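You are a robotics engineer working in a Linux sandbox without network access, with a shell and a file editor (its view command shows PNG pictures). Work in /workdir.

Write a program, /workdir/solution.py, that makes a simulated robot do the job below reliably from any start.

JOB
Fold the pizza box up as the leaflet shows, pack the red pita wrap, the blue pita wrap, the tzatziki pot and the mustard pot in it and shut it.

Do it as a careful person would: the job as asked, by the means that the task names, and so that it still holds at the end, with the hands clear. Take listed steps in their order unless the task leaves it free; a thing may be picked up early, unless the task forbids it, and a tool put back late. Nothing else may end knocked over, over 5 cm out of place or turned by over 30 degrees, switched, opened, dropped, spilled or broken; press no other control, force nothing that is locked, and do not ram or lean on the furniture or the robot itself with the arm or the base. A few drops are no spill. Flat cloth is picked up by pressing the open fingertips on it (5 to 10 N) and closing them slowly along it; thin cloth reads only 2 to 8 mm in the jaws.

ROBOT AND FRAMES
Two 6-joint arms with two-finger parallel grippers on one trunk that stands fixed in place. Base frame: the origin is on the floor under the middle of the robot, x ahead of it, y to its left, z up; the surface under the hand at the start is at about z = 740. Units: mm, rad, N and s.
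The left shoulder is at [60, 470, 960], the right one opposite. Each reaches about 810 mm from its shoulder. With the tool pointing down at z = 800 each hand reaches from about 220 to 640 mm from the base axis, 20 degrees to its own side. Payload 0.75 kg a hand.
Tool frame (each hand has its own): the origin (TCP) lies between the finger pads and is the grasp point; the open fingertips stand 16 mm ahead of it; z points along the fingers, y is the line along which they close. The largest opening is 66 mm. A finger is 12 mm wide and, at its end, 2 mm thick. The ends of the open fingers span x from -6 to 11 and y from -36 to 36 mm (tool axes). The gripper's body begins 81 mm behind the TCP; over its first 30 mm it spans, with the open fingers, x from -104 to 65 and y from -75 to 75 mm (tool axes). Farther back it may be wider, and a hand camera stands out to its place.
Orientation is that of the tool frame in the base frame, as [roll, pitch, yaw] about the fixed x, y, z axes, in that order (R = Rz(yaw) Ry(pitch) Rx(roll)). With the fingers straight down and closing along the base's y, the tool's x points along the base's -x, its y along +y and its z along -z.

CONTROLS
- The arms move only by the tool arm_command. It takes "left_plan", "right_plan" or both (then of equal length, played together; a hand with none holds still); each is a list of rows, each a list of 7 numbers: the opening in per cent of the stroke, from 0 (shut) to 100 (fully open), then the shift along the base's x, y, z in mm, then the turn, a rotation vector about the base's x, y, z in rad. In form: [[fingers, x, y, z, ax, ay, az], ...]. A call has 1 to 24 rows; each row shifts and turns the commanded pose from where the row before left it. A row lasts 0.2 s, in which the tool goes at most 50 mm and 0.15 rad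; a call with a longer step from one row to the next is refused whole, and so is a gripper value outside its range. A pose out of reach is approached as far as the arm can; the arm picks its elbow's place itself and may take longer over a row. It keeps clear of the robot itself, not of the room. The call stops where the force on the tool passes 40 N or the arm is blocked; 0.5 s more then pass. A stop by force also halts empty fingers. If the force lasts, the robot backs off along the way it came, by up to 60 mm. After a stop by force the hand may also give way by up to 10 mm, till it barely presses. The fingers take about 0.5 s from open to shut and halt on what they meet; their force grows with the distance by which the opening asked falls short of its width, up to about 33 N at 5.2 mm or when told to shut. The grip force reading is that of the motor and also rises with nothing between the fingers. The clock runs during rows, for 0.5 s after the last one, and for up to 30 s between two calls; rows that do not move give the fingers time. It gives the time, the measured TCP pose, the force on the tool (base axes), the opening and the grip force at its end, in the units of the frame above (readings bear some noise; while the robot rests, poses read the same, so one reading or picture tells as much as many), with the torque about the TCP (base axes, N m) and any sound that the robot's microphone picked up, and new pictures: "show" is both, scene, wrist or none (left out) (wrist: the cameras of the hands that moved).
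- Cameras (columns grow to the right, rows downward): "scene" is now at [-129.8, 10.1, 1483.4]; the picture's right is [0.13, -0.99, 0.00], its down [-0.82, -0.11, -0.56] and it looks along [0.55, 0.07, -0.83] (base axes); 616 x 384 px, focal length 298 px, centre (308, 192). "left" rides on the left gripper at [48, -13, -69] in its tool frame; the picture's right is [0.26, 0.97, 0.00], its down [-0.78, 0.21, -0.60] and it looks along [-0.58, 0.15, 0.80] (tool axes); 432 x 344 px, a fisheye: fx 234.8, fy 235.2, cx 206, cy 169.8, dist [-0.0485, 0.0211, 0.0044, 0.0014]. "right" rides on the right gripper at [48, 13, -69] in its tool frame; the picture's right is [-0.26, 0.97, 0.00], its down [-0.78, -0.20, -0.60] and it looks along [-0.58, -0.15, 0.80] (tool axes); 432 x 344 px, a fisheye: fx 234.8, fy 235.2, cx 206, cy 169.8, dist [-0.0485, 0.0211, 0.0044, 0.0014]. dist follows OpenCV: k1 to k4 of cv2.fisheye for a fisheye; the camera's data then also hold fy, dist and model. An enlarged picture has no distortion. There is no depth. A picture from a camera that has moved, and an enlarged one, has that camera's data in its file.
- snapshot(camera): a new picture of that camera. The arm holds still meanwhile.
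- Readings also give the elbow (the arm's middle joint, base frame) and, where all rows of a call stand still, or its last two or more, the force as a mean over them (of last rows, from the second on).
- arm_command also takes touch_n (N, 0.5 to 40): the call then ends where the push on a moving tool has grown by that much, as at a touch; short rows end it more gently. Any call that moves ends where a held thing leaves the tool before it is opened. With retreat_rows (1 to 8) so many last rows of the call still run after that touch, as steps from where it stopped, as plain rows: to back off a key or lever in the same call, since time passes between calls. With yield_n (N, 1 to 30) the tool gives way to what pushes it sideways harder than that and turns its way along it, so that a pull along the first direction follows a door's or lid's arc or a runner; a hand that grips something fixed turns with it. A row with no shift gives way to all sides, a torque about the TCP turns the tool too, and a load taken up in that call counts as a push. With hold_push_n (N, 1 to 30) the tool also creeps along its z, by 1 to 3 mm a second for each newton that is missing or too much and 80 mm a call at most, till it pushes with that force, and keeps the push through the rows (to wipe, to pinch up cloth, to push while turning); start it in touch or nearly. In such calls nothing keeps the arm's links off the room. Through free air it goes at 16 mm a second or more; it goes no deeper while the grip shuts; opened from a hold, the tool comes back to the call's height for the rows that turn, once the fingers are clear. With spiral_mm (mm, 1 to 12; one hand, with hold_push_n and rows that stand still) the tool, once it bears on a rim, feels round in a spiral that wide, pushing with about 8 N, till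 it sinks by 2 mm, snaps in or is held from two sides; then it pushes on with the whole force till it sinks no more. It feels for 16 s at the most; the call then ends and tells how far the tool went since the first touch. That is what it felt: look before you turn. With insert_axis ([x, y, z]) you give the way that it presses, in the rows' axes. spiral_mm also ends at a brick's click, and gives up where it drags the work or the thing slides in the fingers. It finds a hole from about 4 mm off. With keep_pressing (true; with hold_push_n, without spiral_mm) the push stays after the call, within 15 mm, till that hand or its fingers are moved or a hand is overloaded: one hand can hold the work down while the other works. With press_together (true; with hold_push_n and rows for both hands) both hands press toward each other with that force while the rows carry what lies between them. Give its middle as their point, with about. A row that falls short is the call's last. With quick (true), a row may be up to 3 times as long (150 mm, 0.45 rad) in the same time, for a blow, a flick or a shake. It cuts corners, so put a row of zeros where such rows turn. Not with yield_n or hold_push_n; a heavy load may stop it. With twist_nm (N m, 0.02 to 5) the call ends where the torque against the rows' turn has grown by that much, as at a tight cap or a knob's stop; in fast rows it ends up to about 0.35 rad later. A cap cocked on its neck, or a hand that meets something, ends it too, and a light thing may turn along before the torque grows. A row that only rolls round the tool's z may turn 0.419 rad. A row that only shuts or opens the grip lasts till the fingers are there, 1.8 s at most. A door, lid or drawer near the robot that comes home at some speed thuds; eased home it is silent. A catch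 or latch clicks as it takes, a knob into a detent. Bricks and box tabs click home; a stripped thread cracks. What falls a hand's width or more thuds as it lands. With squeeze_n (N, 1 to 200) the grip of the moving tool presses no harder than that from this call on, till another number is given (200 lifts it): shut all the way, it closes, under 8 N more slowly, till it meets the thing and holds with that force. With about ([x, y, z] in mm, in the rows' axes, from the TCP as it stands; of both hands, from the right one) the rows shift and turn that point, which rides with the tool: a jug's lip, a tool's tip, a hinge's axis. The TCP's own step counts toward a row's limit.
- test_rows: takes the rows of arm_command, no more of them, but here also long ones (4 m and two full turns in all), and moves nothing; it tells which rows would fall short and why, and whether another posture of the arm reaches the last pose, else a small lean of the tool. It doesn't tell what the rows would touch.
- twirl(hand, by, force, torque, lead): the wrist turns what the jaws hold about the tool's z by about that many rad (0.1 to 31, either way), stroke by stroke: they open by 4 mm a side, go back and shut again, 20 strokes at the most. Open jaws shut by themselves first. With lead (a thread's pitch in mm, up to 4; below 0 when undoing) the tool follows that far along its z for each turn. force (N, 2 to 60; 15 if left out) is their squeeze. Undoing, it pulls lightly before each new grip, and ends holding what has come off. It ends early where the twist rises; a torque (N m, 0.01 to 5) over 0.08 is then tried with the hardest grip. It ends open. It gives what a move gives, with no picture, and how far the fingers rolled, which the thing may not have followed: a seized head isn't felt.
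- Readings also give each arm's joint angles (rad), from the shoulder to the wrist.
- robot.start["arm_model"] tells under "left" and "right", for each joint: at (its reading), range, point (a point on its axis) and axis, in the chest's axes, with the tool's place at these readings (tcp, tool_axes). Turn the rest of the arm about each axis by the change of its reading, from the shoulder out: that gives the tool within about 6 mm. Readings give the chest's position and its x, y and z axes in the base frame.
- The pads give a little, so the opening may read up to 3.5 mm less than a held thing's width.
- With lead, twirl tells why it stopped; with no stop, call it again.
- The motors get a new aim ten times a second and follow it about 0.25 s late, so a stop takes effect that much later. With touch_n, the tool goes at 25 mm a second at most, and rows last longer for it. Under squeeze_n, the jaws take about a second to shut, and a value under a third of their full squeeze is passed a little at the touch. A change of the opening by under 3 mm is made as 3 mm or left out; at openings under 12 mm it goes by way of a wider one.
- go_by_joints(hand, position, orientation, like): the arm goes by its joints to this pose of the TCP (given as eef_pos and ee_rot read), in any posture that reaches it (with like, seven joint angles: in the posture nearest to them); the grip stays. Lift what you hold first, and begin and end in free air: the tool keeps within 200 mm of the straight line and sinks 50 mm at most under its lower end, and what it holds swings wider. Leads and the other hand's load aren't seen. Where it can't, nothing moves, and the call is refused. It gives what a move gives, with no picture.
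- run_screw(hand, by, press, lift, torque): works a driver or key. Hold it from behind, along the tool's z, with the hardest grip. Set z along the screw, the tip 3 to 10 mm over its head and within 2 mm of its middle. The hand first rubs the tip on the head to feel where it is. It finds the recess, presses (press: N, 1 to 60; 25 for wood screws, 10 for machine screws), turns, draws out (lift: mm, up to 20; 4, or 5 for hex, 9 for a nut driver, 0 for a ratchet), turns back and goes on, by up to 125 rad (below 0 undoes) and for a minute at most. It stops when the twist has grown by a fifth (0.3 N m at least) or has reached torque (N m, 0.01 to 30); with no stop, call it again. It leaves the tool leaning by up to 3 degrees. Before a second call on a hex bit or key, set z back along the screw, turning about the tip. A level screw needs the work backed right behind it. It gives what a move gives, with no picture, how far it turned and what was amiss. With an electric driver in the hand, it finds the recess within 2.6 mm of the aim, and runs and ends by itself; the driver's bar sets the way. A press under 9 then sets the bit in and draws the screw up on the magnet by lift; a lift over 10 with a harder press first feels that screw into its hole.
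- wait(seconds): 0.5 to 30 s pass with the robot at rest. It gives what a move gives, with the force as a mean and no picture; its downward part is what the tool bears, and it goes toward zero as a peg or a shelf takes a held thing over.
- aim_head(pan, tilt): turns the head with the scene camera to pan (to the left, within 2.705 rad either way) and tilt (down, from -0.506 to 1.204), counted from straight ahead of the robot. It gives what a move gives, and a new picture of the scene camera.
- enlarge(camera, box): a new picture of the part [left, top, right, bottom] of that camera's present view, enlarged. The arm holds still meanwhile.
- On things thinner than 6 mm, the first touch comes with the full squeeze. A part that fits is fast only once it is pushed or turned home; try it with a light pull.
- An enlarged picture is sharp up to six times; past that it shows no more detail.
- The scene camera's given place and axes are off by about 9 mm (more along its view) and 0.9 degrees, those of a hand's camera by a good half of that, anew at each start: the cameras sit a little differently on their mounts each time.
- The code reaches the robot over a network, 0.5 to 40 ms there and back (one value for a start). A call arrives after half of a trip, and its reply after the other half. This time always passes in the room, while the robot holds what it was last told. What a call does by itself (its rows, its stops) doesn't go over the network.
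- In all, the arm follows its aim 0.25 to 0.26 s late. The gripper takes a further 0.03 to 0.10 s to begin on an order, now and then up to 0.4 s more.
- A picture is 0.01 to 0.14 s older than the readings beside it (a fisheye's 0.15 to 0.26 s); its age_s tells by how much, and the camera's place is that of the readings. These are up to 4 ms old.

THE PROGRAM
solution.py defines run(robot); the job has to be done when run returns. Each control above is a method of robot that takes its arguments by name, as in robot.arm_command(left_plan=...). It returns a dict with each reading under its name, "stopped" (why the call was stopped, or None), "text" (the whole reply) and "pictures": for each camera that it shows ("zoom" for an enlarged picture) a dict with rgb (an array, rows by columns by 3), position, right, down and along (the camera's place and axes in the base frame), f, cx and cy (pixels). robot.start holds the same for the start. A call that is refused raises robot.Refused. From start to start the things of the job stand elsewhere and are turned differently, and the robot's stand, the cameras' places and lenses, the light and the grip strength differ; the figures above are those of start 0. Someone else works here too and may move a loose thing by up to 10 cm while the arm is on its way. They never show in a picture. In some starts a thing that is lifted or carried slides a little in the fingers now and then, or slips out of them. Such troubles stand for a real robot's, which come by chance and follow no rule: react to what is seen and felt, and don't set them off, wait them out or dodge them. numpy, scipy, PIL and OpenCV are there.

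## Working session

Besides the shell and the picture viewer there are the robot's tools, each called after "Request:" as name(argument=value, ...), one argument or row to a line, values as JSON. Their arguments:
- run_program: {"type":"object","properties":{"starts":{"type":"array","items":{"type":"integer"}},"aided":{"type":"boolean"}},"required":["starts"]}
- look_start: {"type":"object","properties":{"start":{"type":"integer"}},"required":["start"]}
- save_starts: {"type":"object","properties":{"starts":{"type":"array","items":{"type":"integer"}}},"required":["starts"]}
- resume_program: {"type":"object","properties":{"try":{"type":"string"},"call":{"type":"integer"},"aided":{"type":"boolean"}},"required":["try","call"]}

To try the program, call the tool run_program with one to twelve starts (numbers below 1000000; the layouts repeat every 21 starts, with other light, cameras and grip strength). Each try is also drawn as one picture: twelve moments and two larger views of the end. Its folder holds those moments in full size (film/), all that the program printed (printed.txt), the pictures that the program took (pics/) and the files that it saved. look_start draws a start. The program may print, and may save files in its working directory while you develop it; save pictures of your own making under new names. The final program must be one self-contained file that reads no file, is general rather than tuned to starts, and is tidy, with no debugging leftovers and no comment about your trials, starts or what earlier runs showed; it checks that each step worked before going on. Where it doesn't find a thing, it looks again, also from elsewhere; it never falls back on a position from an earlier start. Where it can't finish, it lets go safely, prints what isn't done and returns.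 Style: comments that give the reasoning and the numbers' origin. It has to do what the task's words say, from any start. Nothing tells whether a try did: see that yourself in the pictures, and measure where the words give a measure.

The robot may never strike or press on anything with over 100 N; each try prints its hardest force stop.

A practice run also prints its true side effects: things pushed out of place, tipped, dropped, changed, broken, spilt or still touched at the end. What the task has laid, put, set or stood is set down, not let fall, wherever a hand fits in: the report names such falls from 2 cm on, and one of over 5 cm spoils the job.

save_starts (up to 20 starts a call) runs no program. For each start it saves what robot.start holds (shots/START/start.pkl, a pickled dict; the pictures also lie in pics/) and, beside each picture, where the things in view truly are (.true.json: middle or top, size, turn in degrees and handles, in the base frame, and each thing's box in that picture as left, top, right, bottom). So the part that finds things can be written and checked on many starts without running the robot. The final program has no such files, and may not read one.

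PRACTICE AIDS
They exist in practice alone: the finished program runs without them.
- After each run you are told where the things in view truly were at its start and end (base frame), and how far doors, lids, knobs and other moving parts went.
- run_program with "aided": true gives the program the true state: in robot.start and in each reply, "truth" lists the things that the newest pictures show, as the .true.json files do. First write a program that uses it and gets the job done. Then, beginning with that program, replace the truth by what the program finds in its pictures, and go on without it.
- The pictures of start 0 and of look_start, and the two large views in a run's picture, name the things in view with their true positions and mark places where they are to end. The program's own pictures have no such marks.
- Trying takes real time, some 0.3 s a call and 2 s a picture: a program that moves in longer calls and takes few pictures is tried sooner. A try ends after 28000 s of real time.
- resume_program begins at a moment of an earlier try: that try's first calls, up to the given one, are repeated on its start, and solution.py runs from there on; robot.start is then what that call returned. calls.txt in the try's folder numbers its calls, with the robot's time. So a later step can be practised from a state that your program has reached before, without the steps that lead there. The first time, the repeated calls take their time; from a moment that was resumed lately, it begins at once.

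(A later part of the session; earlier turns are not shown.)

```bash
cd /workdir; cat src/h_run.py src/e_bench.py; cat dev/o.sh
```

```text
def steps(job):
    """The job in order: what each step does, the step and its arguments."""
    sides = 'near', 'far'
    return [('look the blank over', job.look_around),
            ('make room', job.move_to, TRAY_PLACE),
            *((f'lift the {side} side', job.pry_side, side) for side in sides),
            *((f'fold the {side} side', job.fold_side, side) for side in sides),
            *((f'fold the {side} {end} ear', job.fold_ear, side, end) for end in ('front', 'back') for side in sides),
            ('raise the front wall', job.raise_front),
            ('roll the front wall over', job.roll_front),
            ('latch the tabs', job.latch),
            ('fold the back wall', job.tip_up),
            *((f'lift the {name}', job.raise_edge, name) for name in ('lid flap', 'far wing', 'near wing')),
            *((f'fold the {side} wing', job.fold_wing, side) for side in ('far', 'near')),
            ('fold the lid flap', job.fold_flap),
            ('lower the tray', job.lower_tray),
            *((f'pack the {name}', job.pack, name) for name in THINGS),
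            ('shut the lid', job.shut)]


def run(robot):
    job = Folder(robot)
    job = resumed(job)  #D
    todo = steps(job)
    todo = rest(todo)  #D
    while todo and job.insist(*todo[0]):
        todo.pop(0)
    if todo:
        job.let_go_safely()
        print('Not done:', ', '.join(step[0] for step in todo))
    dump()  #D


# ------------------------------------------------------------------------------ touching the box

def finger_points(finger, gap):
    """Points along the edges of one finger (1 or -1, its side along the tool's y) or of the shut
    pair (0), in tool axes. A finger is a wedge that widens from its tip."""
    back = np.arange(0, 60, 1.5)
    thick = 2 + 0.39 * back
    ys = (finger * gap / 2 + 0 * thick, finger * (gap / 2 + thick)) if finger else (-thick, thick)
    return np.vstack([np.c_[2 + a * (5 + 0.3 * back), y, 16 - back] for a in (-1, 0, 1) for y in ys])


def against(name, angles, spot, R, finger=0, gap=0, sink=0):
    """Where in the box frame the TCP is when a finger touches a panel's outer face, its tip over
    a spot of the flat blank, and the way that it then pushes. With sink, the spot is on the
    free edge and the finger bears on that edge, its tip so much lower."""
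    panel_R, panel_t = placed(name, angles)
    points, normal = finger_points(finger, gap) @ R.T, panel_R[:, 2]
    target = panel_R @ vec(*spot, 0) + panel_t
    p = target - R @ (TIP + EY * finger * gap / 2)
    if sink:
        p = p + R[:, 2] * min(sink, (p + points)[:, 2].min() - 3) / -R[2, 2]
        level, offsets = unit(normal * (1, 1, 0)), points + p - target
        p = p - level * (offsets[np.abs(offsets[:, 2]) < 2] @ level).max()
    flat, corners = (points + p - panel_t) @ panel_R, PANELS[name].corners
    over = ((flat[:, :2] > corners.min(0) - 0.1) & (flat[:, :2] < corners.max(0) + 0.1)).all(1)
    depth = flat[over, 2].max() if over.any() else 0
    return p - normal * (max(depth, 0) if sink else depth), normal


def on_card(R):
    """Height of the shut fingertips' middle when their lowest corner stands on flat card."""
    return CARD + 5 * abs(R[2, 0]) + 2 * abs(R[2, 1])


# Where the box's floor is to lie, and from which Y to which that matters.
Place = namedtuple('Place', 'x y ends')
# Where the box's floor lies while its tray is folded and while its lid is: there both arms
# reach all that they must with their wrists off the platform and off the leaflet.
TRAY_PLACE, LID_PLACE = Place(405, 146, (150, -150)), Place(413, 80, (100, -300))


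class Bench:
    """What all steps share: poses in the box's frame, holding and dragging it, trying again."""

    def __init__(self, robot):
        self.state = {'x': 400.0, 'y': 100.0, 'yaw': 0.0}   # about the table's middle, till it is seen
        self.arms = Arms(robot, self.state)
        self.watch = Watch(self.arms)
        self.held_at = None     # where the right hand pins the box to the table

    def aim(self, p, R, gap=0, push=NO_PUSH, point=TIP):
        """The aim that puts a point of the tool at p. All is given in the box frame."""
        box_R, origin = box_frame(self.state)
        return Aim(origin + box_R @ (vec(p) - R @ point), box_R @ R, gap, box_R @ push)

    def on(self, name, angles, spot, R, force=0, finger=0, gap=0, sink=0, off=0):
        """The aim that has a finger push on a panel (see against), or stay off it by some mm."""
        p, normal = against(name, angles, spot, R, finger, gap, sink)
        return self.aim(p - normal * off, R, gap, normal * force, point=np.zeros(3))

    def where(self, hand, point=TIP):
        """Where a point of the tool is in the box frame."""
        (p, R), (box_R, origin) = self.arms.pose(hand), box_frame(self.state)
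        return (p + R @ point - origin) @ box_R

    def angle(self, name):
        return self.state.get(name, 0)

    def tipped(self):
        """Whether the tray stands on its back wall."""
        return self.angle('tray') > 45

    def tallest(self):
        return max(face[1][:, 2].max() for face in faces(self.state, UP).values()) - TABLE

    def reach(self, height=130, **goals):
        """Bring hands down to goals on the box, each given as a function. A loose box may be moved
        while they are on their way, so it is looked at again before they come down."""
        first = {hand: goal() for hand, goal in goals.items()}
        self.arms.cross(first, height)
        if self.held_at is None:
            self.watch.look()
            if any(norm(goal().p - first[hand].p) > 15 for hand, goal in goals.items()):
                raise Setback('the box was moved')
        self.arms.descend({hand: goal() for hand, goal in goals.items()})

    def hold(self, spot, flipped=False):
        """Pin the box down with the right fingertips, leaning out of the left hand's way."""
        if self.held_at == spot:
            return
        self.let_go()
        R = leaning((0.3, 0.95), 32) @ turn(UP, 180) if flipped else leaning((0.3, 0.95), 35)
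        self.reach(right=lambda: self.aim((*spot, 12), R))
        # 24 N is as hard as it can press without the joints' friction tripping the 40 N stop.
        self.arms.go('right', *(self.aim((*spot, on_card(R)), R, 0, -UP * force) for force in (0, 24, 24)), step=6)
        self.held_at = spot
        self.watch.look()

    def let_go(self):
        if self.held_at not in (None, 'left'):
            self.held_at = None
            self.arms.lift('right', 30)

    def errand(self, spot, place):
        """How far, and which way, a spot of the box has to go for the box to lie square at a place."""
        R, origin = box_frame(self.state)
        return vec(place.x, place.y, TABLE) + spot - origin - R @ spot

    def off_place(self, place):
        return max(norm(self.errand(EY * y, place)) for y in place.ends)

    def drag(self, place):
        """Slide the box to a place, a fingertip on its floor and one on its lid. The pads grip the
        card little better than the card grips the table and so slip, which the camera makes up for."""
        arms, spots = self.arms, {'left': [(0, 30), (0, -20)], 'right': [(30, -250), (0, -320), (70, -220)]}

        def at(spot, R, dz):
            return self.aim((*spot, on_card(R) + dz), box_frame(self.state)[0].T @ R)

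        def ease(hand, spot, R):
            low, way = at(spot, R, 0).p, self.errand(vec(*spot, 0), place)
            free = min(min(slack(hand, p, R), surroundings(p, R)[0] / 100)
                       for p in (low, low + 120 * UP, low + 1.25 * way, low + way + 120 * UP))
            # A finger that leans into its way digs in.
            return min(free, 0.12) - 0.15 * max(R[:, 2] @ unit(way), 0) + 0.1 * -R[2, 2]

        tools = {hand: [leaning((ahead, -0.8 * SIDE[hand]), tilt) for tilt in (0, 10, 20, 30) for ahead in (0.6, 0)]
                 for hand in SIDE}
        touch = {hand: max(product(spots[hand], tools[hand]), key=lambda entry: ease(hand, *entry)) for hand in SIDE}
        self.reach(left=lambda: at(*touch['left'], 10), right=lambda: at(*touch['right'], 10))
        arms.move({hand: [at(*touch[hand], -1), Aim(push=-11 * UP), Aim()] for hand in SIDE}, step=4)
        for hand in SIDE:
            arms.aim[hand] = arms.aim[hand]._replace(p=arms.pose(hand)[0])
        note(arms, 'drag', *[(self.where(h), touch[h][1][:, 2]) for h in SIDE])  #D
        for _ in range(9):
            ways = {hand: self.errand(self.where(hand) * (1, 1, 0), place) for hand in SIDE}
            longest = max(map(norm, ways.values()))
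            share = 45 / max(longest, 45)
            if longest < 5 or any(slack(hand, arms.aim[hand].p + share * way, arms.aim[hand].R) < -0.05
                                  or norm(self.where(hand)[:2] - touch[hand][0]) > 40 for hand, way in ways.items()):
                break
            # Short legs keep the tips near their arcs while the box turns. Each also pushes
            # along its way with what the table's friction takes.
            arms.move({hand: [Aim(push=6 * way / longest - 11 * UP), Aim(arms.aim[hand].p + share * way), Aim()]
                       for hand, way in ways.items()}, step=7)
            note(arms, ' leg', *[(ways[h][:2], arms.lag(h), vec(arms.reply[h + '_wrist_force'])) for h in SIDE])  #D
            self.state.update(zip(('x', 'y', 'yaw'), (1 - 0.8 * share) * values(self.state, ('x', 'y', 'yaw'))
                                  + 0.8 * share * vec(place.x, place.y, 0)))
            self.watch.look()
        arms.move({hand: [Aim(arms.pose(hand)[0] + UP * dz, push=NO_PUSH) for dz in (2, 30)] for hand in SIDE}, step=12)
        arms.park(*SIDE)
        self.watch.look()

    def on_wall(self, gap, rise=0):
        """The left fingers either side of the folded tray's front wall."""
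        return self.aim((0, 103.2, 38 + rise), tool((0, 1)), gap, point=np.zeros(3))

    def grip_wall(self):
        self.reach(left=lambda: self.on_wall(30, 36))
        self.arms.go('left', self.on_wall(30), step=6)
        self.arms.go('left', *[self.on_wall(0)] * 6, squeeze_n=25)
        self.held_at = 'left'
        note(self.arms, f'wall grip {self.arms.gap("left")}')  #D
        # The doubled wall reads 8 or 9 mm.
        if not 5 < self.arms.gap('left') < 14:
            raise Setback('the front wall is not in the hand')
        self.watch.look()

    def release_wall(self):
        arms = self.arms
        arms.go('left', *[Aim(gap=30, push=NO_PUSH)] * 3, Aim(arms.aim['left'].p + 46 * UP), step=10, squeeze_n=200)
        self.held_at = None
        arms.park('left')

    def shift_tray(self, place):
        """Slide the folded box to a place by its front wall."""
        self.grip_wall()
        self.state.update(x=place.x, y=place.y, yaw=0.0)
        self.arms.go('left', self.on_wall(0), Aim(), step=5, swing=0.02)
        self.release_wall()
        self.watch.look()

    def withdraw(self, *hands):
        """Let go, draw the fingers back along themselves and park."""
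        if ('left' if self.held_at == 'left' else 'right') in hands:
            self.held_at = None
        for hand in hands:
            aim = self.arms.aim[hand]
            if aim.p[2] < TABLE + 120 or aim.push.any():
                opening = [Aim(gap=self.arms.gap(hand) + 12)] * 3 * bool(self.arms.gap(hand) > aim.gap + 2)
                self.arms.go(hand, Aim(push=NO_PUSH), *opening, Aim(aim.p - aim.R[:, 2] * 70), step=10, squeeze_n=200)
        self.arms.park(*hands, height=130 if self.tipped() else max(130, self.tallest() + 45))

    def recover(self):
        self.withdraw(*SIDE)

    def insist(self, what, step, *arguments, tries=5):
        """Do a step, which checks its own result, again till it has worked. Tells whether it has."""
        for attempt in range(tries):
            try:
                if attempt:
                    self.recover()
                note(self.arms, '==', what); mark(self, what)  #D
                step(*arguments)
                return True
            except Exception as setback:    # also one not foreseen must not leave a hand in the box
                print(f'{what}: {setback}')
                note(self.arms, 'SETBACK', what, str(setback)[:200] if isinstance(setback, Setback) else __import__('traceback').format_exc())  #D
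        return False
#!/bin/bash
# o.sh run start [grep pattern] [from] [to]
f=/workdir/runs/$(printf %03d $1)_start$2/out.txt
awk -v a=${4:-0} -v b=${5:-99999} '{n=substr($1,2)+0; if(n>=a && n<=b) print}' $f | grep -E -e "${3:-.}" | sed -E 's/ [0-9]+s / /; s/ +/ /g; s/\[ /[/g; s/ \]/]/g; s/\.( |\])/\1/g; s/ pita wrap| pot//g; s/array//g' | cut -c1-210
```

```bash
cd /workdir; cat src/f_carry.py; ls runs/085_start91 runs/085_start91/film
```

```text
# ------------------------------------------------------------------------------ carrying

# The gripper's body, its camera bracket and the wrist as boxes in tool axes: low and high corners.
HAND_BOXES = vec([(-30, -75, -100), (-112, -25, -138), (-32, -32, -230)],
                 [(30, 75, -60), (65, 25, -66), (32, 32, -100)])


def hand_clearance(aim, points):
    """About how near the hand, with its two wedge-shaped fingers, comes to any of the points."""
    local = (points - aim.p) @ aim.R
    body = np.maximum(HAND_BOXES[0] - local[:, None], local[:, None] - HAND_BOXES[1]).max(2).min(1)
    x, y, back = np.abs(local[:, 0] - 2), np.abs(local[:, 1]) - aim.gap / 2, 16 - local[:, 2]
    fingers = np.max([x - 5 - 0.3 * back, -y, y - 2 - 0.39 * back, -back, back - 76], 0)
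    return max(np.minimum(body, fingers).min(initial=50), 0)


def whole(name):
    """Points all over a thing, its bread included."""
    return np.vstack([WRAP * (k, 1, 1) for k in (1, 0.5, -0.5, -1)])[::3] if THINGS[name].shape is WRAP else POT[::2]


# Where each thing goes in the box, as (X, Y, yaw): on the side that its hand reaches best, with
# 25 mm to the walls for the fingers and, later, for the wings and the flap.
SPOTS = {'red pita wrap': (53, 0, 90), 'blue pita wrap': (-53, -2, 90),
         'tzatziki pot': (0, 40, 0), 'mustard pot': (0, -48, 0)}


CARRYING_HEIGHT = 62     # of the TCP: low, so that a thing that slips out falls little

# A way to carry a thing: the hand, its lean, and the heading of its jaws at either end.
Grip = namedtuple('Grip', 'score hand lean taking putting')


def opening(roll):
    """Rolled jaws open less, so that the lower finger need not go below the table."""
    return 56 if roll else STROKE


def grip_at(place, heading, lean, gap, rise=0):
    """The aim for a thing at a place. The hand leans by (tilt, roll): about the line along which
    the jaws close, and about the thing's length. The lower fingertip stays off the table."""
    R = turn(UP, heading) @ turn(EY, lean[1]) @ tool((1, 0), (0, 1), lean[0])
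    back = max(4, (16 * -R[2, 2] + 30 * abs(R[2, 1]) - 15.5) / -R[2, 2])
    return Aim(vec(*place[:2], TABLE + 17 + rise) - back * R[:, 2], R, gap)


class Carrier(Bench):
    """Finds the wraps and pots and carries them."""

    def __init__(self, robot):
        super().__init__(robot)
        self.places = {}        # (x, y, yaw) of each thing

    def find(self, name, overview):
        """Find a thing in a picture of the whole table, or else from elsewhere, and look at it closely."""
        for picture in chain([overview], self.watch.other_views()):
            near = spot_thing(picture, self.state, name)
            if near is not None:
                close = self.watch.enlarged([(*near, TABLE + 20)], 110) if picture.camera == 'scene' else picture
                place, share = fit_thing(close, self.state, name, near, range(15, 360, 45))
                note(self.arms, ' find', name, place, f'{share:.2f}', truth_of(name, place))  #D
                if share > 0.25:
                    self.places[name] = place
                    return
        raise Setback(f'the {name} is not to be seen')

    def obstacles(self, but):
        points = [face[1][face[1][:, 2] > TABLE + 5] for face in faces(self.state, UP).values()]
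        return np.vstack(points + [put_at(whole(name), place) for name, place in self.places.items() if name != but])

    def plan_grip(self, name, start, target):
        """How best to take a thing at one place and set it down at another: the hand as upright as
        the arm allows, with room all round. None if there is no way."""
        wrap, obstacles = THINGS[name].shape is WRAP, self.obstacles(name)

        def best(hand, lean, place, gap, least_room):
            options = []
            for heading in place[2] + (vec(90, 270) if wrap else np.arange(0, 360, 15)):
                aim = grip_at(place, heading, lean, gap)
                free = min(slack(hand, vec(*aim.p[:2], z), aim.R) for z in (aim.p[2], TABLE + 105))
                platform, leaflet = surroundings(aim.p, aim.R)
                room = hand_clearance(aim, obstacles) if free > 0.05 and platform > 0 else -1
                if room >= least_room:
                    ease = 400 * min(free, 0.1) + 10 * min(free, 0.5) + 8 * min(room, 6) + min(room, 25)
                    options.append((ease + min(leaflet, 0), heading))
            return max(options, default=None)

        plans = []
        for hand, tilt, roll in product(SIDE, range(-45, 46, 5), range(-20, 21, 5) if wrap else [0]):
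            take = best(hand, (tilt, roll), start, opening(roll), 0)
            put = take and best(hand, (tilt, roll), target, 48 if wrap else 58, 1.5)
            if put:
                plans.append(Grip(take[0] + put[0] - abs(tilt) - 8 * abs(roll), hand, (tilt, roll), take[1], put[1]))
        return max(plans, default=None)

    def take(self, name, target):
        """Pick a thing up in a grip that suits the target, and give that grip."""
        arms, wrap = self.arms, THINGS[name].shape is WRAP
        for _ in range(3):
            planned_for, grip = self.places[name], self.plan_grip(name, self.places[name], target)
            if grip is None:
                raise Setback(f'no hand can carry the {name} there')
            # From just above it, the hand's own camera tells best where it is now.
            hand, gap = grip.hand, opening(grip.lean[1])
            hover = grip_at(planned_for, grip.taking, grip.lean, gap, 60)
            arms.cross({hand: hover}, 100, self.obstacles(name))
            arms.go(hand, hover, Aim(), Aim())
            picture = self.watch.from_hand(hand)
            picture.balance(table_white(picture, self.state, planned_for[:2], (100, 100)))
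            place, share = fit_thing(picture, self.state, name, planned_for[:2], planned_for[2:])
            note(arms, ' wrist', name, hand, grip.lean, float(grip.score), place - planned_for, f'{share:.2f}', truth_of(name, place))  #D
            if share < 0.4:
                raise Setback(f'the {name} is not under the hand')
            self.places[name] = place
            twist = (place[2] - planned_for[2] + 90) % 180 - 90 if wrap else 0
            if norm(place[:2] - planned_for[:2]) < 18 and abs(twist) < 12:
                break
        else:
            raise Setback(f'the {name} does not stay where it was seen')
        down = grip_at(place, grip.taking + twist, grip.lean, gap)
        arms.descend({hand: down._replace(p=down.p + UP * 24)})
        arms.go(hand, down, step=6)
        arms.carried = name, hand, down
        # Bread keeps a dent from 7 N on, and the pots are thin-walled.
        arms.go(hand, *[Aim(gap=0)] * 9, squeeze_n=4 if wrap else 6)
        arms.lift(hand, 25)
        self.check_grip(name, hand)
        return grip

    def check_grip(self, name, hand):
        """A wrap reads 39 mm in the jaws and a pot 49."""
        note(self.arms, ' grip', self.arms.gap(hand), self.arms.lag(hand))  #D
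        if not 30 < self.arms.gap(hand) < 58:
            self.arms.carried = None
            raise Setback(f'the {name} is not in the hand')

    def carry(self, name, target, floor):
        """Carry a thing to target(), a place on the table (floor 0) or on the box's floor."""
        arms, planned_for = self.arms, target()
        grip = self.take(name, planned_for)
        hand = grip.hand
        arms.cross({hand: grip_at(planned_for, grip.putting, grip.lean, 0)}, CARRYING_HEIGHT, self.obstacles(name))
        self.check_grip(name, hand)
        if floor:
            self.watch.look()
        place = target()
        down = grip_at(place, grip.putting + place[2] - planned_for[2], grip.lean, 0, floor)
        arms.go(hand, down._replace(p=vec(*down.p[:2], arms.aim[hand].p[2])))
        arms.descend({hand: down._replace(p=down.p + UP * 40)})
        self.check_grip(name, hand)
        arms.carried = name, hand, down
        self.set_down()
        self.places[name] = place
        arms.park(hand, height=85, obstacles=self.obstacles(None))

    def set_down(self):
        """Put what a hand holds down where it was last safe to, and open the jaws just clear of it."""
        (name, hand, down), arms = self.arms.carried, self.arms
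        if norm((down.p - arms.aim[hand].p)[:2]) > 20:
            arms.cross({hand: down._replace(gap=0)}, CARRYING_HEIGHT, self.obstacles(name))
        arms.go(hand, down._replace(gap=0), step=8)
        arms.go(hand, *[Aim(gap=arms.gap(hand) + 9)] * 3, Aim(down.p + UP * 60), step=10, squeeze_n=200)
        arms.carried = None

    def recover(self):
        arms = self.arms
        if arms.carried and arms.gap(arms.carried[1]) > 25:
            self.set_down()
        arms.carried = None
        super().recover()

    def work_space(self, places):
        """Map of what the box sweeps on its way to the places, and of what the hands need there."""
        now, outlines = values(self.state, ('x', 'y', 'yaw')), []
        for share in np.linspace(0, 1, 8):
            pose = (1 - share) * now + share * vec(*places[0][:2], 0)
            outlines += [put_at(RIMS[name][0], pose) for name in PANELS]
        for place in places:
            # The fingers pry from outside each edge, and the hand lies low before the front wall.
            for half, back, front in ((170, -415, 230), (55, 0, 340)):
                corners = vec((-half, back, 0), (half, back, 0), (half, front, 0), (-half, front, 0))
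                outlines.append(put_at(corners, (*place[:2], 0)))
        return filled([to_cells(points) for points in outlines], MAP_SIZE)

    def set_aside(self, name, overview, free, onward=None):
        """Move a thing to the nearest bare table in easy reach, from where it can go to the place
        onward. free tells, as a map, how far it is to what has to stay clear."""
        others = filled([cv2.convexHull(to_cells(put_at(whole(other), place)).astype(np.float32))[:, 0]
                         for other, place in self.places.items() if other != name], MAP_SIZE)
        room = np.min([free - 25, distances(table_top(overview, self.state)) - 25, distances(1 - others) - 35], 0)
        x, y, _ = self.places[name]
        yaws = (0, 45, 90, 135) if THINGS[name].shape is WRAP else [0]
        targets = product(range(290, 590, 20), range(-500, 601, 15), yaws)
        targets = [t for t in sorted(targets, key=lambda t: np.hypot(t[0] - x, t[1] - y)) if least(room, name, t) > 0]
        target = next((vec(t) for t in targets[:240:4] if self.plan_grip(name, self.places[name], t)
                       and (onward is None or self.plan_grip(name, t, onward))), None)
        if target is None:
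            raise Setback(f'there is no room for the {name}')
        note(self.arms, 'aside', name, self.places[name], target)  #D
        self.carry(name, lambda: target, 0)

    def clear_way(self, places):
        """Move the things that lie where the box is to be worked on."""
        overview = self.watch.table()
        for name in THINGS:
            self.find(name, overview)
        free = distances(1 - self.work_space(places))
        for name in THINGS:
            if least(free, name, self.places[name]) < 12:
                self.set_aside(name, overview, free)

    def spot_in_box(self, name):
        R, origin = box_frame(self.state)
        x, y, yaw = SPOTS[name]
        return vec(*(origin + R @ (x, y, 0))[:2], yaw + self.state['yaw'])

    def in_box(self, name):
        R, origin = box_frame(self.state)
        return np.abs((vec(*self.places[name][:2], TABLE) - origin) @ R).max() < 80

    def settle_tray(self):
        """22 mm off its place, the box is at the end of the right arm's reach."""
        self.watch.look()
        if self.off_place(LID_PLACE) > 22:
            self.shift_tray(LID_PLACE)

    def pack(self, name):
        self.settle_tray()
        overview = self.watch.table()
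        self.find(name, overview)
        if not self.in_box(name):
            spot = self.spot_in_box(name)
            if not self.plan_grip(name, self.places[name], spot):
                # It lies so awkwardly that it takes a second grip.
                self.set_aside(name, overview, distances(1 - self.work_space([LID_PLACE])), spot)
            self.carry(name, lambda: self.spot_in_box(name), CARD)
            self.watch.look()
            self.find(name, self.watch.table())
        if not self.in_box(name):
            raise Setback(f'the {name} is not in the box')
runs/085_start91:
calls.txt
film
film.png
log.pkl
marks.pkl
out.txt
pics
printed.txt
solution.py

runs/085_start91/film:
00_0s.png
01_34s.png
02_70s.png
03_125s.png
04_177s.png
05_248s.png
06_349s.png
07_496s.png
08_654s.png
09_811s.png
10_947s.png
11_1103s.png
```

```bash
cd /workdir; bash dev/o.sh 85 91 . | tail -60; echo ------; bash dev/o.sh 85 94 . | tail -60
```

```text
#465 find mustard [287.9 -393.8 2.2] 0.77 err [-1.1 2.2] 0 z=756.0 tilt=0
#467 look [403.6 133.7 0.5] q=0.94 [-0.4 3.7 -0.5]
#470 drag (([-1.3, 32.7, 0.7]), ([0., -0., -1])) (([27.7, -250.5, 3.5]), ([0., 0., -1]))
#471 leg (([9.7, -53.7]), ([-0.2, -3.1, 0.1]), ([-5.1, 7.5, 5.3])) (([7.1, -54]), ([1.8, 1.5, 0.1]), ([1 , 4.8, 13.1]))
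#472 look [411.5 92.6 -0.2] q=0.86 [-0.5 3.6 -0.2]
#473 leg (([1.4, -12.6]), ([0 , -3.2, 0.2]), ([-0.5, 4.4, 8.1])) (([2.3, -12.5]), ([1.8, 0.7, 0.1]), ([-0.5, 4.3, 12.1]))
#474 look [412.7 81.2 0.1] q=0.85 [-1.3 4.2 0.1]
#477 look [413.3 80.9 -0.1] q=0.85 [-0.7 3.9 -0.1]
#479 look [413.3 80.7 -0.1] q=0.86 [-0.7 3.7 -0.1]
#483 look [413.3 80.3 -0.1] q=0.81 [0.3 4.3 -0.1]
#484 look! [413.1 79.7 -0.2] q=0.82 [0.1 3.7 -0.2] tray=0
#491 look! [411.5 77.4 0.2] q=0.98 tray=90
#494 == lift the lid flap
#518 pry lid flap wrist=[-2 1.7 -0] q=1.0 zo=0.7 zi=3.2 out=8.4 7.1/0.0 5.5/0.1 -0.1/0.1 | seat d=12 g=53.9 -0.1/0.0 [22: g=51.5 d=13 50.4] Lflap=13 | seat d=8 g=45.5 [38: g=40.7 d=7 40.7] Lflap=32
#521 look! [411 81.1 0.3] q=0.98 Lflap=32
#521 == lift the far wing
#522 look [411 81.1 0.3] q=0.98 
#525 landed ('right', ([3.3, 1 , 3.5]))
#546 pry far wing wrist=[0.3 0.8 0.1] q=0.6 zo=0.8 zi=3.2 out=7.6 1.5/-0.0 1.1/0.0 1.0/0.1 | seat d=14 g=52.8 -0.1/-0.0 [22: g=49.3 d=15 38.1] Fwing=11 | seat d=15 g=42.5 [38: g=39.4 d=15 39.4] Fwing=28
#549 look! [417 84.6 -3.5] q=0.98 FBear=90/116 Fwing=27 NBear=90/116
#549 == lift the near wing
#550 look [416.8 84.6 -3.5] q=0.97 FBear=90/116 NBear=90/116
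#554 square 19.6 [7.1 2.4 1.6] [-11.3 -3.8 4.6]
#557 look [415.7 85.8 -0.8] q=0.97 FBear=90/112 NBear=90/111
#581 pry near wing wrist=[0 0 0] q=0.0 zo=0.4 zi=3.1 out=9.0 8.9/0.1 8.6/0.2 0.8/0.5 | seat d=14 g=52.4 -0.1/-0.3 [22: g=50.2 d=14 50.2] Nwing=13 | seat d=10 g=46.9 [38: g=41.8 d=9 41.8] Nwing=33
#584 look! [416.1 86.6 -0.4] q=0.98 FBear=90/113 NBear=90/113 Nwing=30
#584 == fold the far wing
#585 look [416 86.5 -0.4] q=0.96 FBear=90/113 NBear=90/113
#588 landed ('right', ([3.1, 1.2, 3.1]))
#592 stroke far wing short=0.8 F=10 Fwing=164
#597 look! [417.4 84.7 -1.8] q=0.99 FBear=90/112 Fwing=95 NBear=90/112
#597 == fold the near wing
#598 look [416.9 84.8 -1.7] q=0.97 FBear=90/112 NBear=90/112
#604 stroke near wing short=-3.0 F=8 Nwing=172
#609 look! [417.4 84.9 -1.8] q=0.98 FBear=90/112 NBear=90/112 Nwing=102
#609 == fold the lid flap
#614 stroke lid flap short=-0.3 F=5 Lflap=124
#619 look! [416.7 84.2 -1.5] q=0.97 Lflap=72 FBear=90/112 NBear=90/112
#619 == lower the tray
#622 landed ('right', ([-1 , -2.6, -2]))
#627 lowered Iwall=90 NFear=90 Fwall=89 FFear=90 Bwall=34 NBear=84 FBear=88 Nwing=102 Fwing=99
#631 look! [416.7 84.2 -1.5] q=0.42 Bwall=25
#633 look! [416.7 84.2 -1.5] q=0.41 Bwall=25
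#633 SETBACK lower the tray the box is not to be seen as expected
#634 == lower the tray
#636 look! [416.7 84.2 -1.5] q=0.42 Bwall=25
#638 look! [416.7 84.2 -1.5] q=0.39 Bwall=25
#638 SETBACK lower the tray the box is not to be seen as expected
#639 == lower the tray
#641 look! [416.7 84.2 -1.5] q=0.41 Bwall=25
#643 look! [416.7 84.2 -1.5] q=0.40 Bwall=25
#643 SETBACK lower the tray the box is not to be seen as expected
#644 == lower the tray
#646 look! [416.7 84.2 -1.5] q=0.42 Bwall=25
#648 look! [416.7 84.2 -1.5] q=0.40 Bwall=25
#648 SETBACK lower the tray the box is not to be seen as expected
#649 == lower the tray
#651 look! [416.7 84.2 -1.5] q=0.43 Bwall=25
#653 look! [416.7 84.2 -1.5] q=0.39 Bwall=25
#653 SETBACK lower the tray the box is not to be seen as expected
------
#644 look! [409 89 0.2] q=0.91 Lflap=69 FBear=90/110 NBear=90/110
#644 == lower the tray
#652 lowered Iwall=91 Wtop=88 Fwall=89 Nwing=102 FFear=90 NBear=87 Bwall=26 FBear=90 Fwing=102
#656 look! [413.2 90.8 -0.7] q=0.83 [4.2 -0.2 -0.7] Bwall=23
#656 == pack the red
#657 look [413.3 90.9 -0.6] q=0.84 [4.3 -0.1 -0.6]
#659 find red [614.6 455.4 171.8] 0.61 err [12.6 2.4] -0 z=757.0 tilt=0
#662 wrist red left (0, 0) 182.3 [-11.2 -1.9 0.5] 0.68 err [1.4 0.5] 0 z=757.0 tilt=0
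#667 grip 37.0 [4.4 0.3 4.8]
#668 grip 37.2 [2.2 -1.3 2.1]
#669 look [412.2 91.2 -0.3] q=0.73 [3.2 0.2 -0.3]
#672 grip 37.2 [0.5 0.9 0.6]
#676 look [413.2 91.1 -0.6] q=0.82 [4.2 0.1 -0.6]
#678 find red [469.7 91.7 90.5] 0.62 err [7.7 -0.3] -0 z=760.0 tilt=0
#678 == pack the blue
#679 look [413.3 91 -0.6] q=0.83 [4.3 -0 -0.6]
#681 find blue [432.9 -436.5 329.5] 0.70 err [1.9 -4.5] -0 z=757.0 tilt=0
#684 wrist blue right (20, 0) 148.0 [-5.6 2.5 0.8] 0.70 err [-3.7 -2.1] 0 z=757.0 tilt=0
#689 grip 38.4 [4.2 1.6 3.9]
#690 grip 38.4 [3.1 4.7 4.7]
#691 look [413.7 91.4 -0.1] q=0.84 [4.7 0.4 -0.1]
#694 grip 38.4 [0.8 0.9 1.7]
#698 look [413.3 91 -0.6] q=0.84 [4.3 0 -0.6]
#700 find blue [368.8 84.9 273.8] 0.63 err [9.8 -1.1] 4 z=760.0 tilt=0
#700 == pack the tzatziki
#701 look [413.3 91 -0.5] q=0.81 [4.3 0 -0.5]
#703 find tzatziki [713.9 213.5 -2.6] 0.82 err [1.9 -1.5] 0 z=756.0 tilt=0
#703 aside tzatziki [713.9 213.5 -2.6] [570 370 0]
#706 wrist tzatziki left (45, 0) 178.2 [-1.1 -0.4 9] 0.77 err [0.8 -1.9] 0 z=756.0 tilt=0
#708 landed ('left', ([-2.1, 1.9, -5]))
#711 grip 49.9 [2.1 0.3 5.9]
#712 grip 49.9 [2.7 -1.5 5.7]
#715 grip 49.9 [2.3 0.2 0.6]
#721 wrist tzatziki left (0, 0) 218.8 [3.7 0.7 -2.5] 0.77 err [2.7 -1.3] 0 z=756.0 tilt=0
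#726 grip 49.0 [1.8 -1.1 2.2]
#727 grip 49.0 [0.9 0.2 0.5]
#728 look [413.9 90.2 -1.1] q=0.83 [4.9 -0.8 -1.1]
#731 grip 49.0 [0.2 0.7 0.1]
#736 look [413.3 90.9 -0.6] q=0.82 [4.3 -0.1 -0.6]
#738 find tzatziki [416.6 131 9.1] 0.71 err [4.6 -1] 0 z=759.0 tilt=0
#738 == pack the mustard
#739 look [413.3 91 -0.5] q=0.82 [4.3 -0 -0.5]
#741 find mustard [308.4 -438.3 1.4] 0.77 err [-2.6 -2.3] 0 z=756.0 tilt=0
#741 SETBACK pack the mustard there is no room for the mustard
#742 == pack the mustard
#743 look [413.2 91 -0.6] q=0.82 [4.2 0 -0.6]
#745 find mustard [308.5 -438.5 10.6] 0.77 err [-2.5 -2.5] 0 z=756.0 tilt=0
#745 SETBACK pack the mustard there is no room for the mustard
#746 == pack the mustard
#747 look [413.3 91.1 -0.5] q=0.82 [4.3 0.1 -0.5]
#749 find mustard [308.6 -438.4 -2.3] 0.77 err [-2.4 -2.4] 0 z=756.0 tilt=0
#749 SETBACK pack the mustard there is no room for the mustard
#750 == pack the mustard
#751 look [413.3 91 -0.5] q=0.82 [4.3 0 -0.5]
#753 find mustard [308.6 -438.5 -2.3] 0.77 err [-2.4 -2.5] 0 z=756.0 tilt=0
#753 SETBACK pack the mustard there is no room for the mustard
#754 == pack the mustard
#755 look [413.3 91 -0.5] q=0.83 [4.3 0 -0.5]
#757 find mustard [308.5 -438.2 8.6] 0.77 err [-2.5 -2.2] 0 z=756.0 tilt=0
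#757 SETBACK pack the mustard there is no room for the mustard
```

View /workdir/runs/085_start91/film.png

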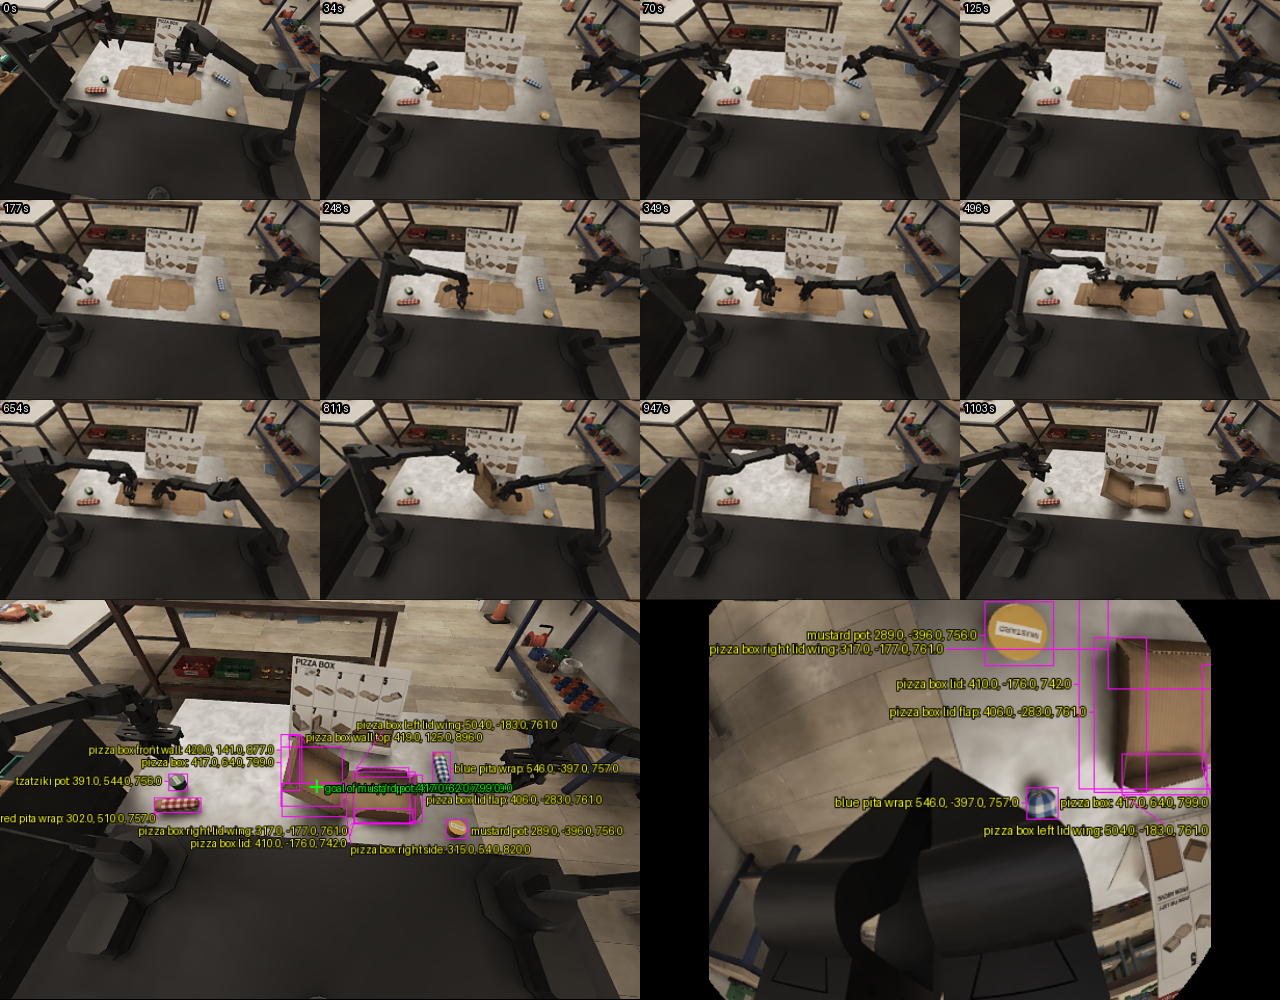

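```bash
cd /workdir; cat src/d_watch.py; grep -h "lowered" runs/0[678]*/out.txt | grep -o "Bwall=[0-9]*" | sort | uniq -c
```

```text
# ------------------------------------------------------------------------------ watching

# Pans and tilts from which the scene camera has the whole table in view.
HEAD_AIMS = (0.08, 0.95), (0.16, 0.9), (0, 1)


class Watch:
    """Keeps the state up to date with the cameras."""

    def __init__(self, arms):
        self.arms, self.state = arms, arms.state
        self.loose = {}     # for each crease that may have moved, by about how much
        self.scene = self.white = None
        self.hand_white, self.turns = {}, 0

    def turn_head(self):
        """Turn to the next of the head's aims."""
        pan, tilt = HEAD_AIMS[self.turns % len(HEAD_AIMS)]
        self.turns += 1
        self.scene = Picture('scene', self.arms.call('aim_head', pan=pan, tilt=tilt)['pictures']['scene'])
        self.white = table_white(self.scene, self.state)

    def enlarged(self, points, margin):
        """A picture of the part of the scene that holds the points, with a margin in mm."""
        around = vec(points)[:, None] + margin * vec([1, 1, 0], [1, -1, 0], [-1, 1, 0], [-1, -1, 0])
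        uv = self.scene.project(around.reshape(-1, 3), self.scene.pose(self.state))
        size = self.scene.size
        half = size / 2 * np.clip((np.ptp(uv, axis=0) / size).max(), 1 / 6, 1)     # sharp up to six times
        middle = np.clip((uv.min(0) + uv.max(0)) / 2, half, size - half)
        reply = self.arms.call('enlarge', camera='scene', box=[int(v) for v in (*(middle - half), *(middle + half))])
        return Picture('scene', reply['pictures']['zoom']).balance(self.white)

    def from_hand(self, hand):
        picture = Picture(hand, self.arms.call('snapshot', camera=hand)['pictures'][hand], self.arms.reply)
        return picture.balance(self.hand_white[hand]) if hand in self.hand_white else picture

    def table(self):
        return self.enlarged([(x, y, TABLE) for x in (200, 760) for y in (-560, 660)], 0)

    def other_views(self):
        """More pictures of the table: its quarters enlarged, then through the hands' cameras."""
        for x, y in product((320, 620), (-280, 360)):
            yield self.enlarged([(x, y, TABLE)], 330)
        for hand, x, y in product(SIDE, (330, 470), (450, 150)):
            self.arms.cross({hand: Aim(vec(x, y * SIDE[hand], TABLE + 220), tool((0, 1)))}, 220)
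            self.arms.wait(0.5)
            picture = self.from_hand(hand)
            self.arms.park(hand, height=220)
            yield picture

    def box_picture(self, state):
        return self.enlarged(np.vstack([face[1] for face in faces(state, UP).values()]), 35)

    def follow(self, state, creases):
        """Fit the box from a first guess to a new picture, after reading off the creases named, each
        from its candidate angles. Keeps the result, and says so, only if most of the outline fits."""
        picture, spread = self.box_picture(state), {'x': 8, 'y': 8, 'yaw': 2, **self.loose}
        state, (share,) = fit([picture], state, spread, (16, 10, 6, 4, 3, 3))
        if creases:
            for name in 2 * list(creases):
                state[name] = crease_angle(picture, state, name, creases[name])
            state, (share,) = fit([picture], state, spread, (10, 6, 4, 3, 3))
        if share > 0.64:
            self.state.update(state)
        report(self, share, creases)  #D
        return share > 0.64

    def look(self, creases=()):
        """Bring the box's place up to date. If it is not where it was, search the whole table."""
        if not self.follow(self.state, creases):
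            found = search_box(self.table(), self.state, self.state['yaw'] + np.arange(-40, 41, 4))
            if not self.follow(found, creases):
                raise Setback('the box is not to be seen as expected')

    def survey_poses(self, hand, count=14):
        """Poses over the hand's part of the table, leaning and rolled every way so that each
        joint's offset shows, from which its camera sees much of the blank's outline."""
        start = self.arms.robot.start
        camera = Picture(hand, start['pictures'][hand], start)
        outline = np.vstack([points for name, (_, points, _) in faces(self.state, UP).items()
                             if name.endswith(('side', 'ear', 'wing', 'flap', 'inner wall'))])
        draw, poses = np.random.default_rng(0).uniform, []
        for roll in np.linspace(-110, 110, count):
            best = (0,)
            for _ in range(60):
                p = vec(draw(290, 540), draw(-20, 330) if hand == 'left' else draw(-300, 60), TABLE + draw(90, 190))
                out = unit((p - SHOULDER[hand]) * (1, 1, 0))
                across = np.cross(UP, out)
                R = axes(out * draw(-0.1, 0.8) + across * draw(-0.5, 0.5) - UP, across) @ turn(UP, roll)
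                if min(slack(hand, p + UP * dz, R) for dz in (0, 40)) > 0.1 and min(surroundings(p, R)) > 0:
                    camera.joints = inverse(hand, p, R)
                    uv = camera.project(outline, camera.pose({}))
                    # The fingers hide most of the picture's lower half.
                    best = max(best, (draw(0.6, 1) * (camera.shows(uv, 15) & (uv[:, 1] < 200)).sum(), p, R),
                               key=lambda entry: entry[0])
            if best[0]:
                poses.append(Aim(*best[1:], STROKE))
        return poses

    def survey(self):
        """Calibrate cameras and arms on the flat blank. It has to lie still meanwhile."""
        self.state.update(search_box(self.table(), self.state, range(-180, 180, 4)))
        arms, scene, views = self.arms, [self.box_picture(self.state)], []
        self.state.update(fit(scene, self.state, {'x': 10, 'y': 10, 'yaw': 3}, (25, 16, 10))[0])
        for hand in SIDE:
            pictures = []
            for pose in self.survey_poses(hand):
                arms.cross({hand: pose}, 130)
                arms.go(hand, pose, Aim(), Aim())
                pictures.append(self.from_hand(hand))
            arms.park(hand)
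            self.hand_white[hand] = hand_white(pictures, self.state)
            views += [picture.balance(self.hand_white[hand]) for picture in pictures]
        scene.append(self.box_picture(self.state))
        state, shares = calibrate(scene, views, self.state)
        note(arms, 'survey', vec(shares).round(1), *[deg(values(state, OFFSET[h])) for h in SIDE])  #D
        if min(shares[:2]) < 0.6 or np.percentile(shares[2:], 25) < 0.5:
            raise Setback('the pictures of the blank do not agree')
        self.state.update(state)
        for hand in SIDE:
            arms.aim[hand] = Aim(*arms.pose(hand), *arms.aim[hand][2:])
     23 Bwall=24
      1 Bwall=25
      8 Bwall=26
      5 Bwall=27
      1 Bwall=30
      1 Bwall=31
      1 Bwall=34
```

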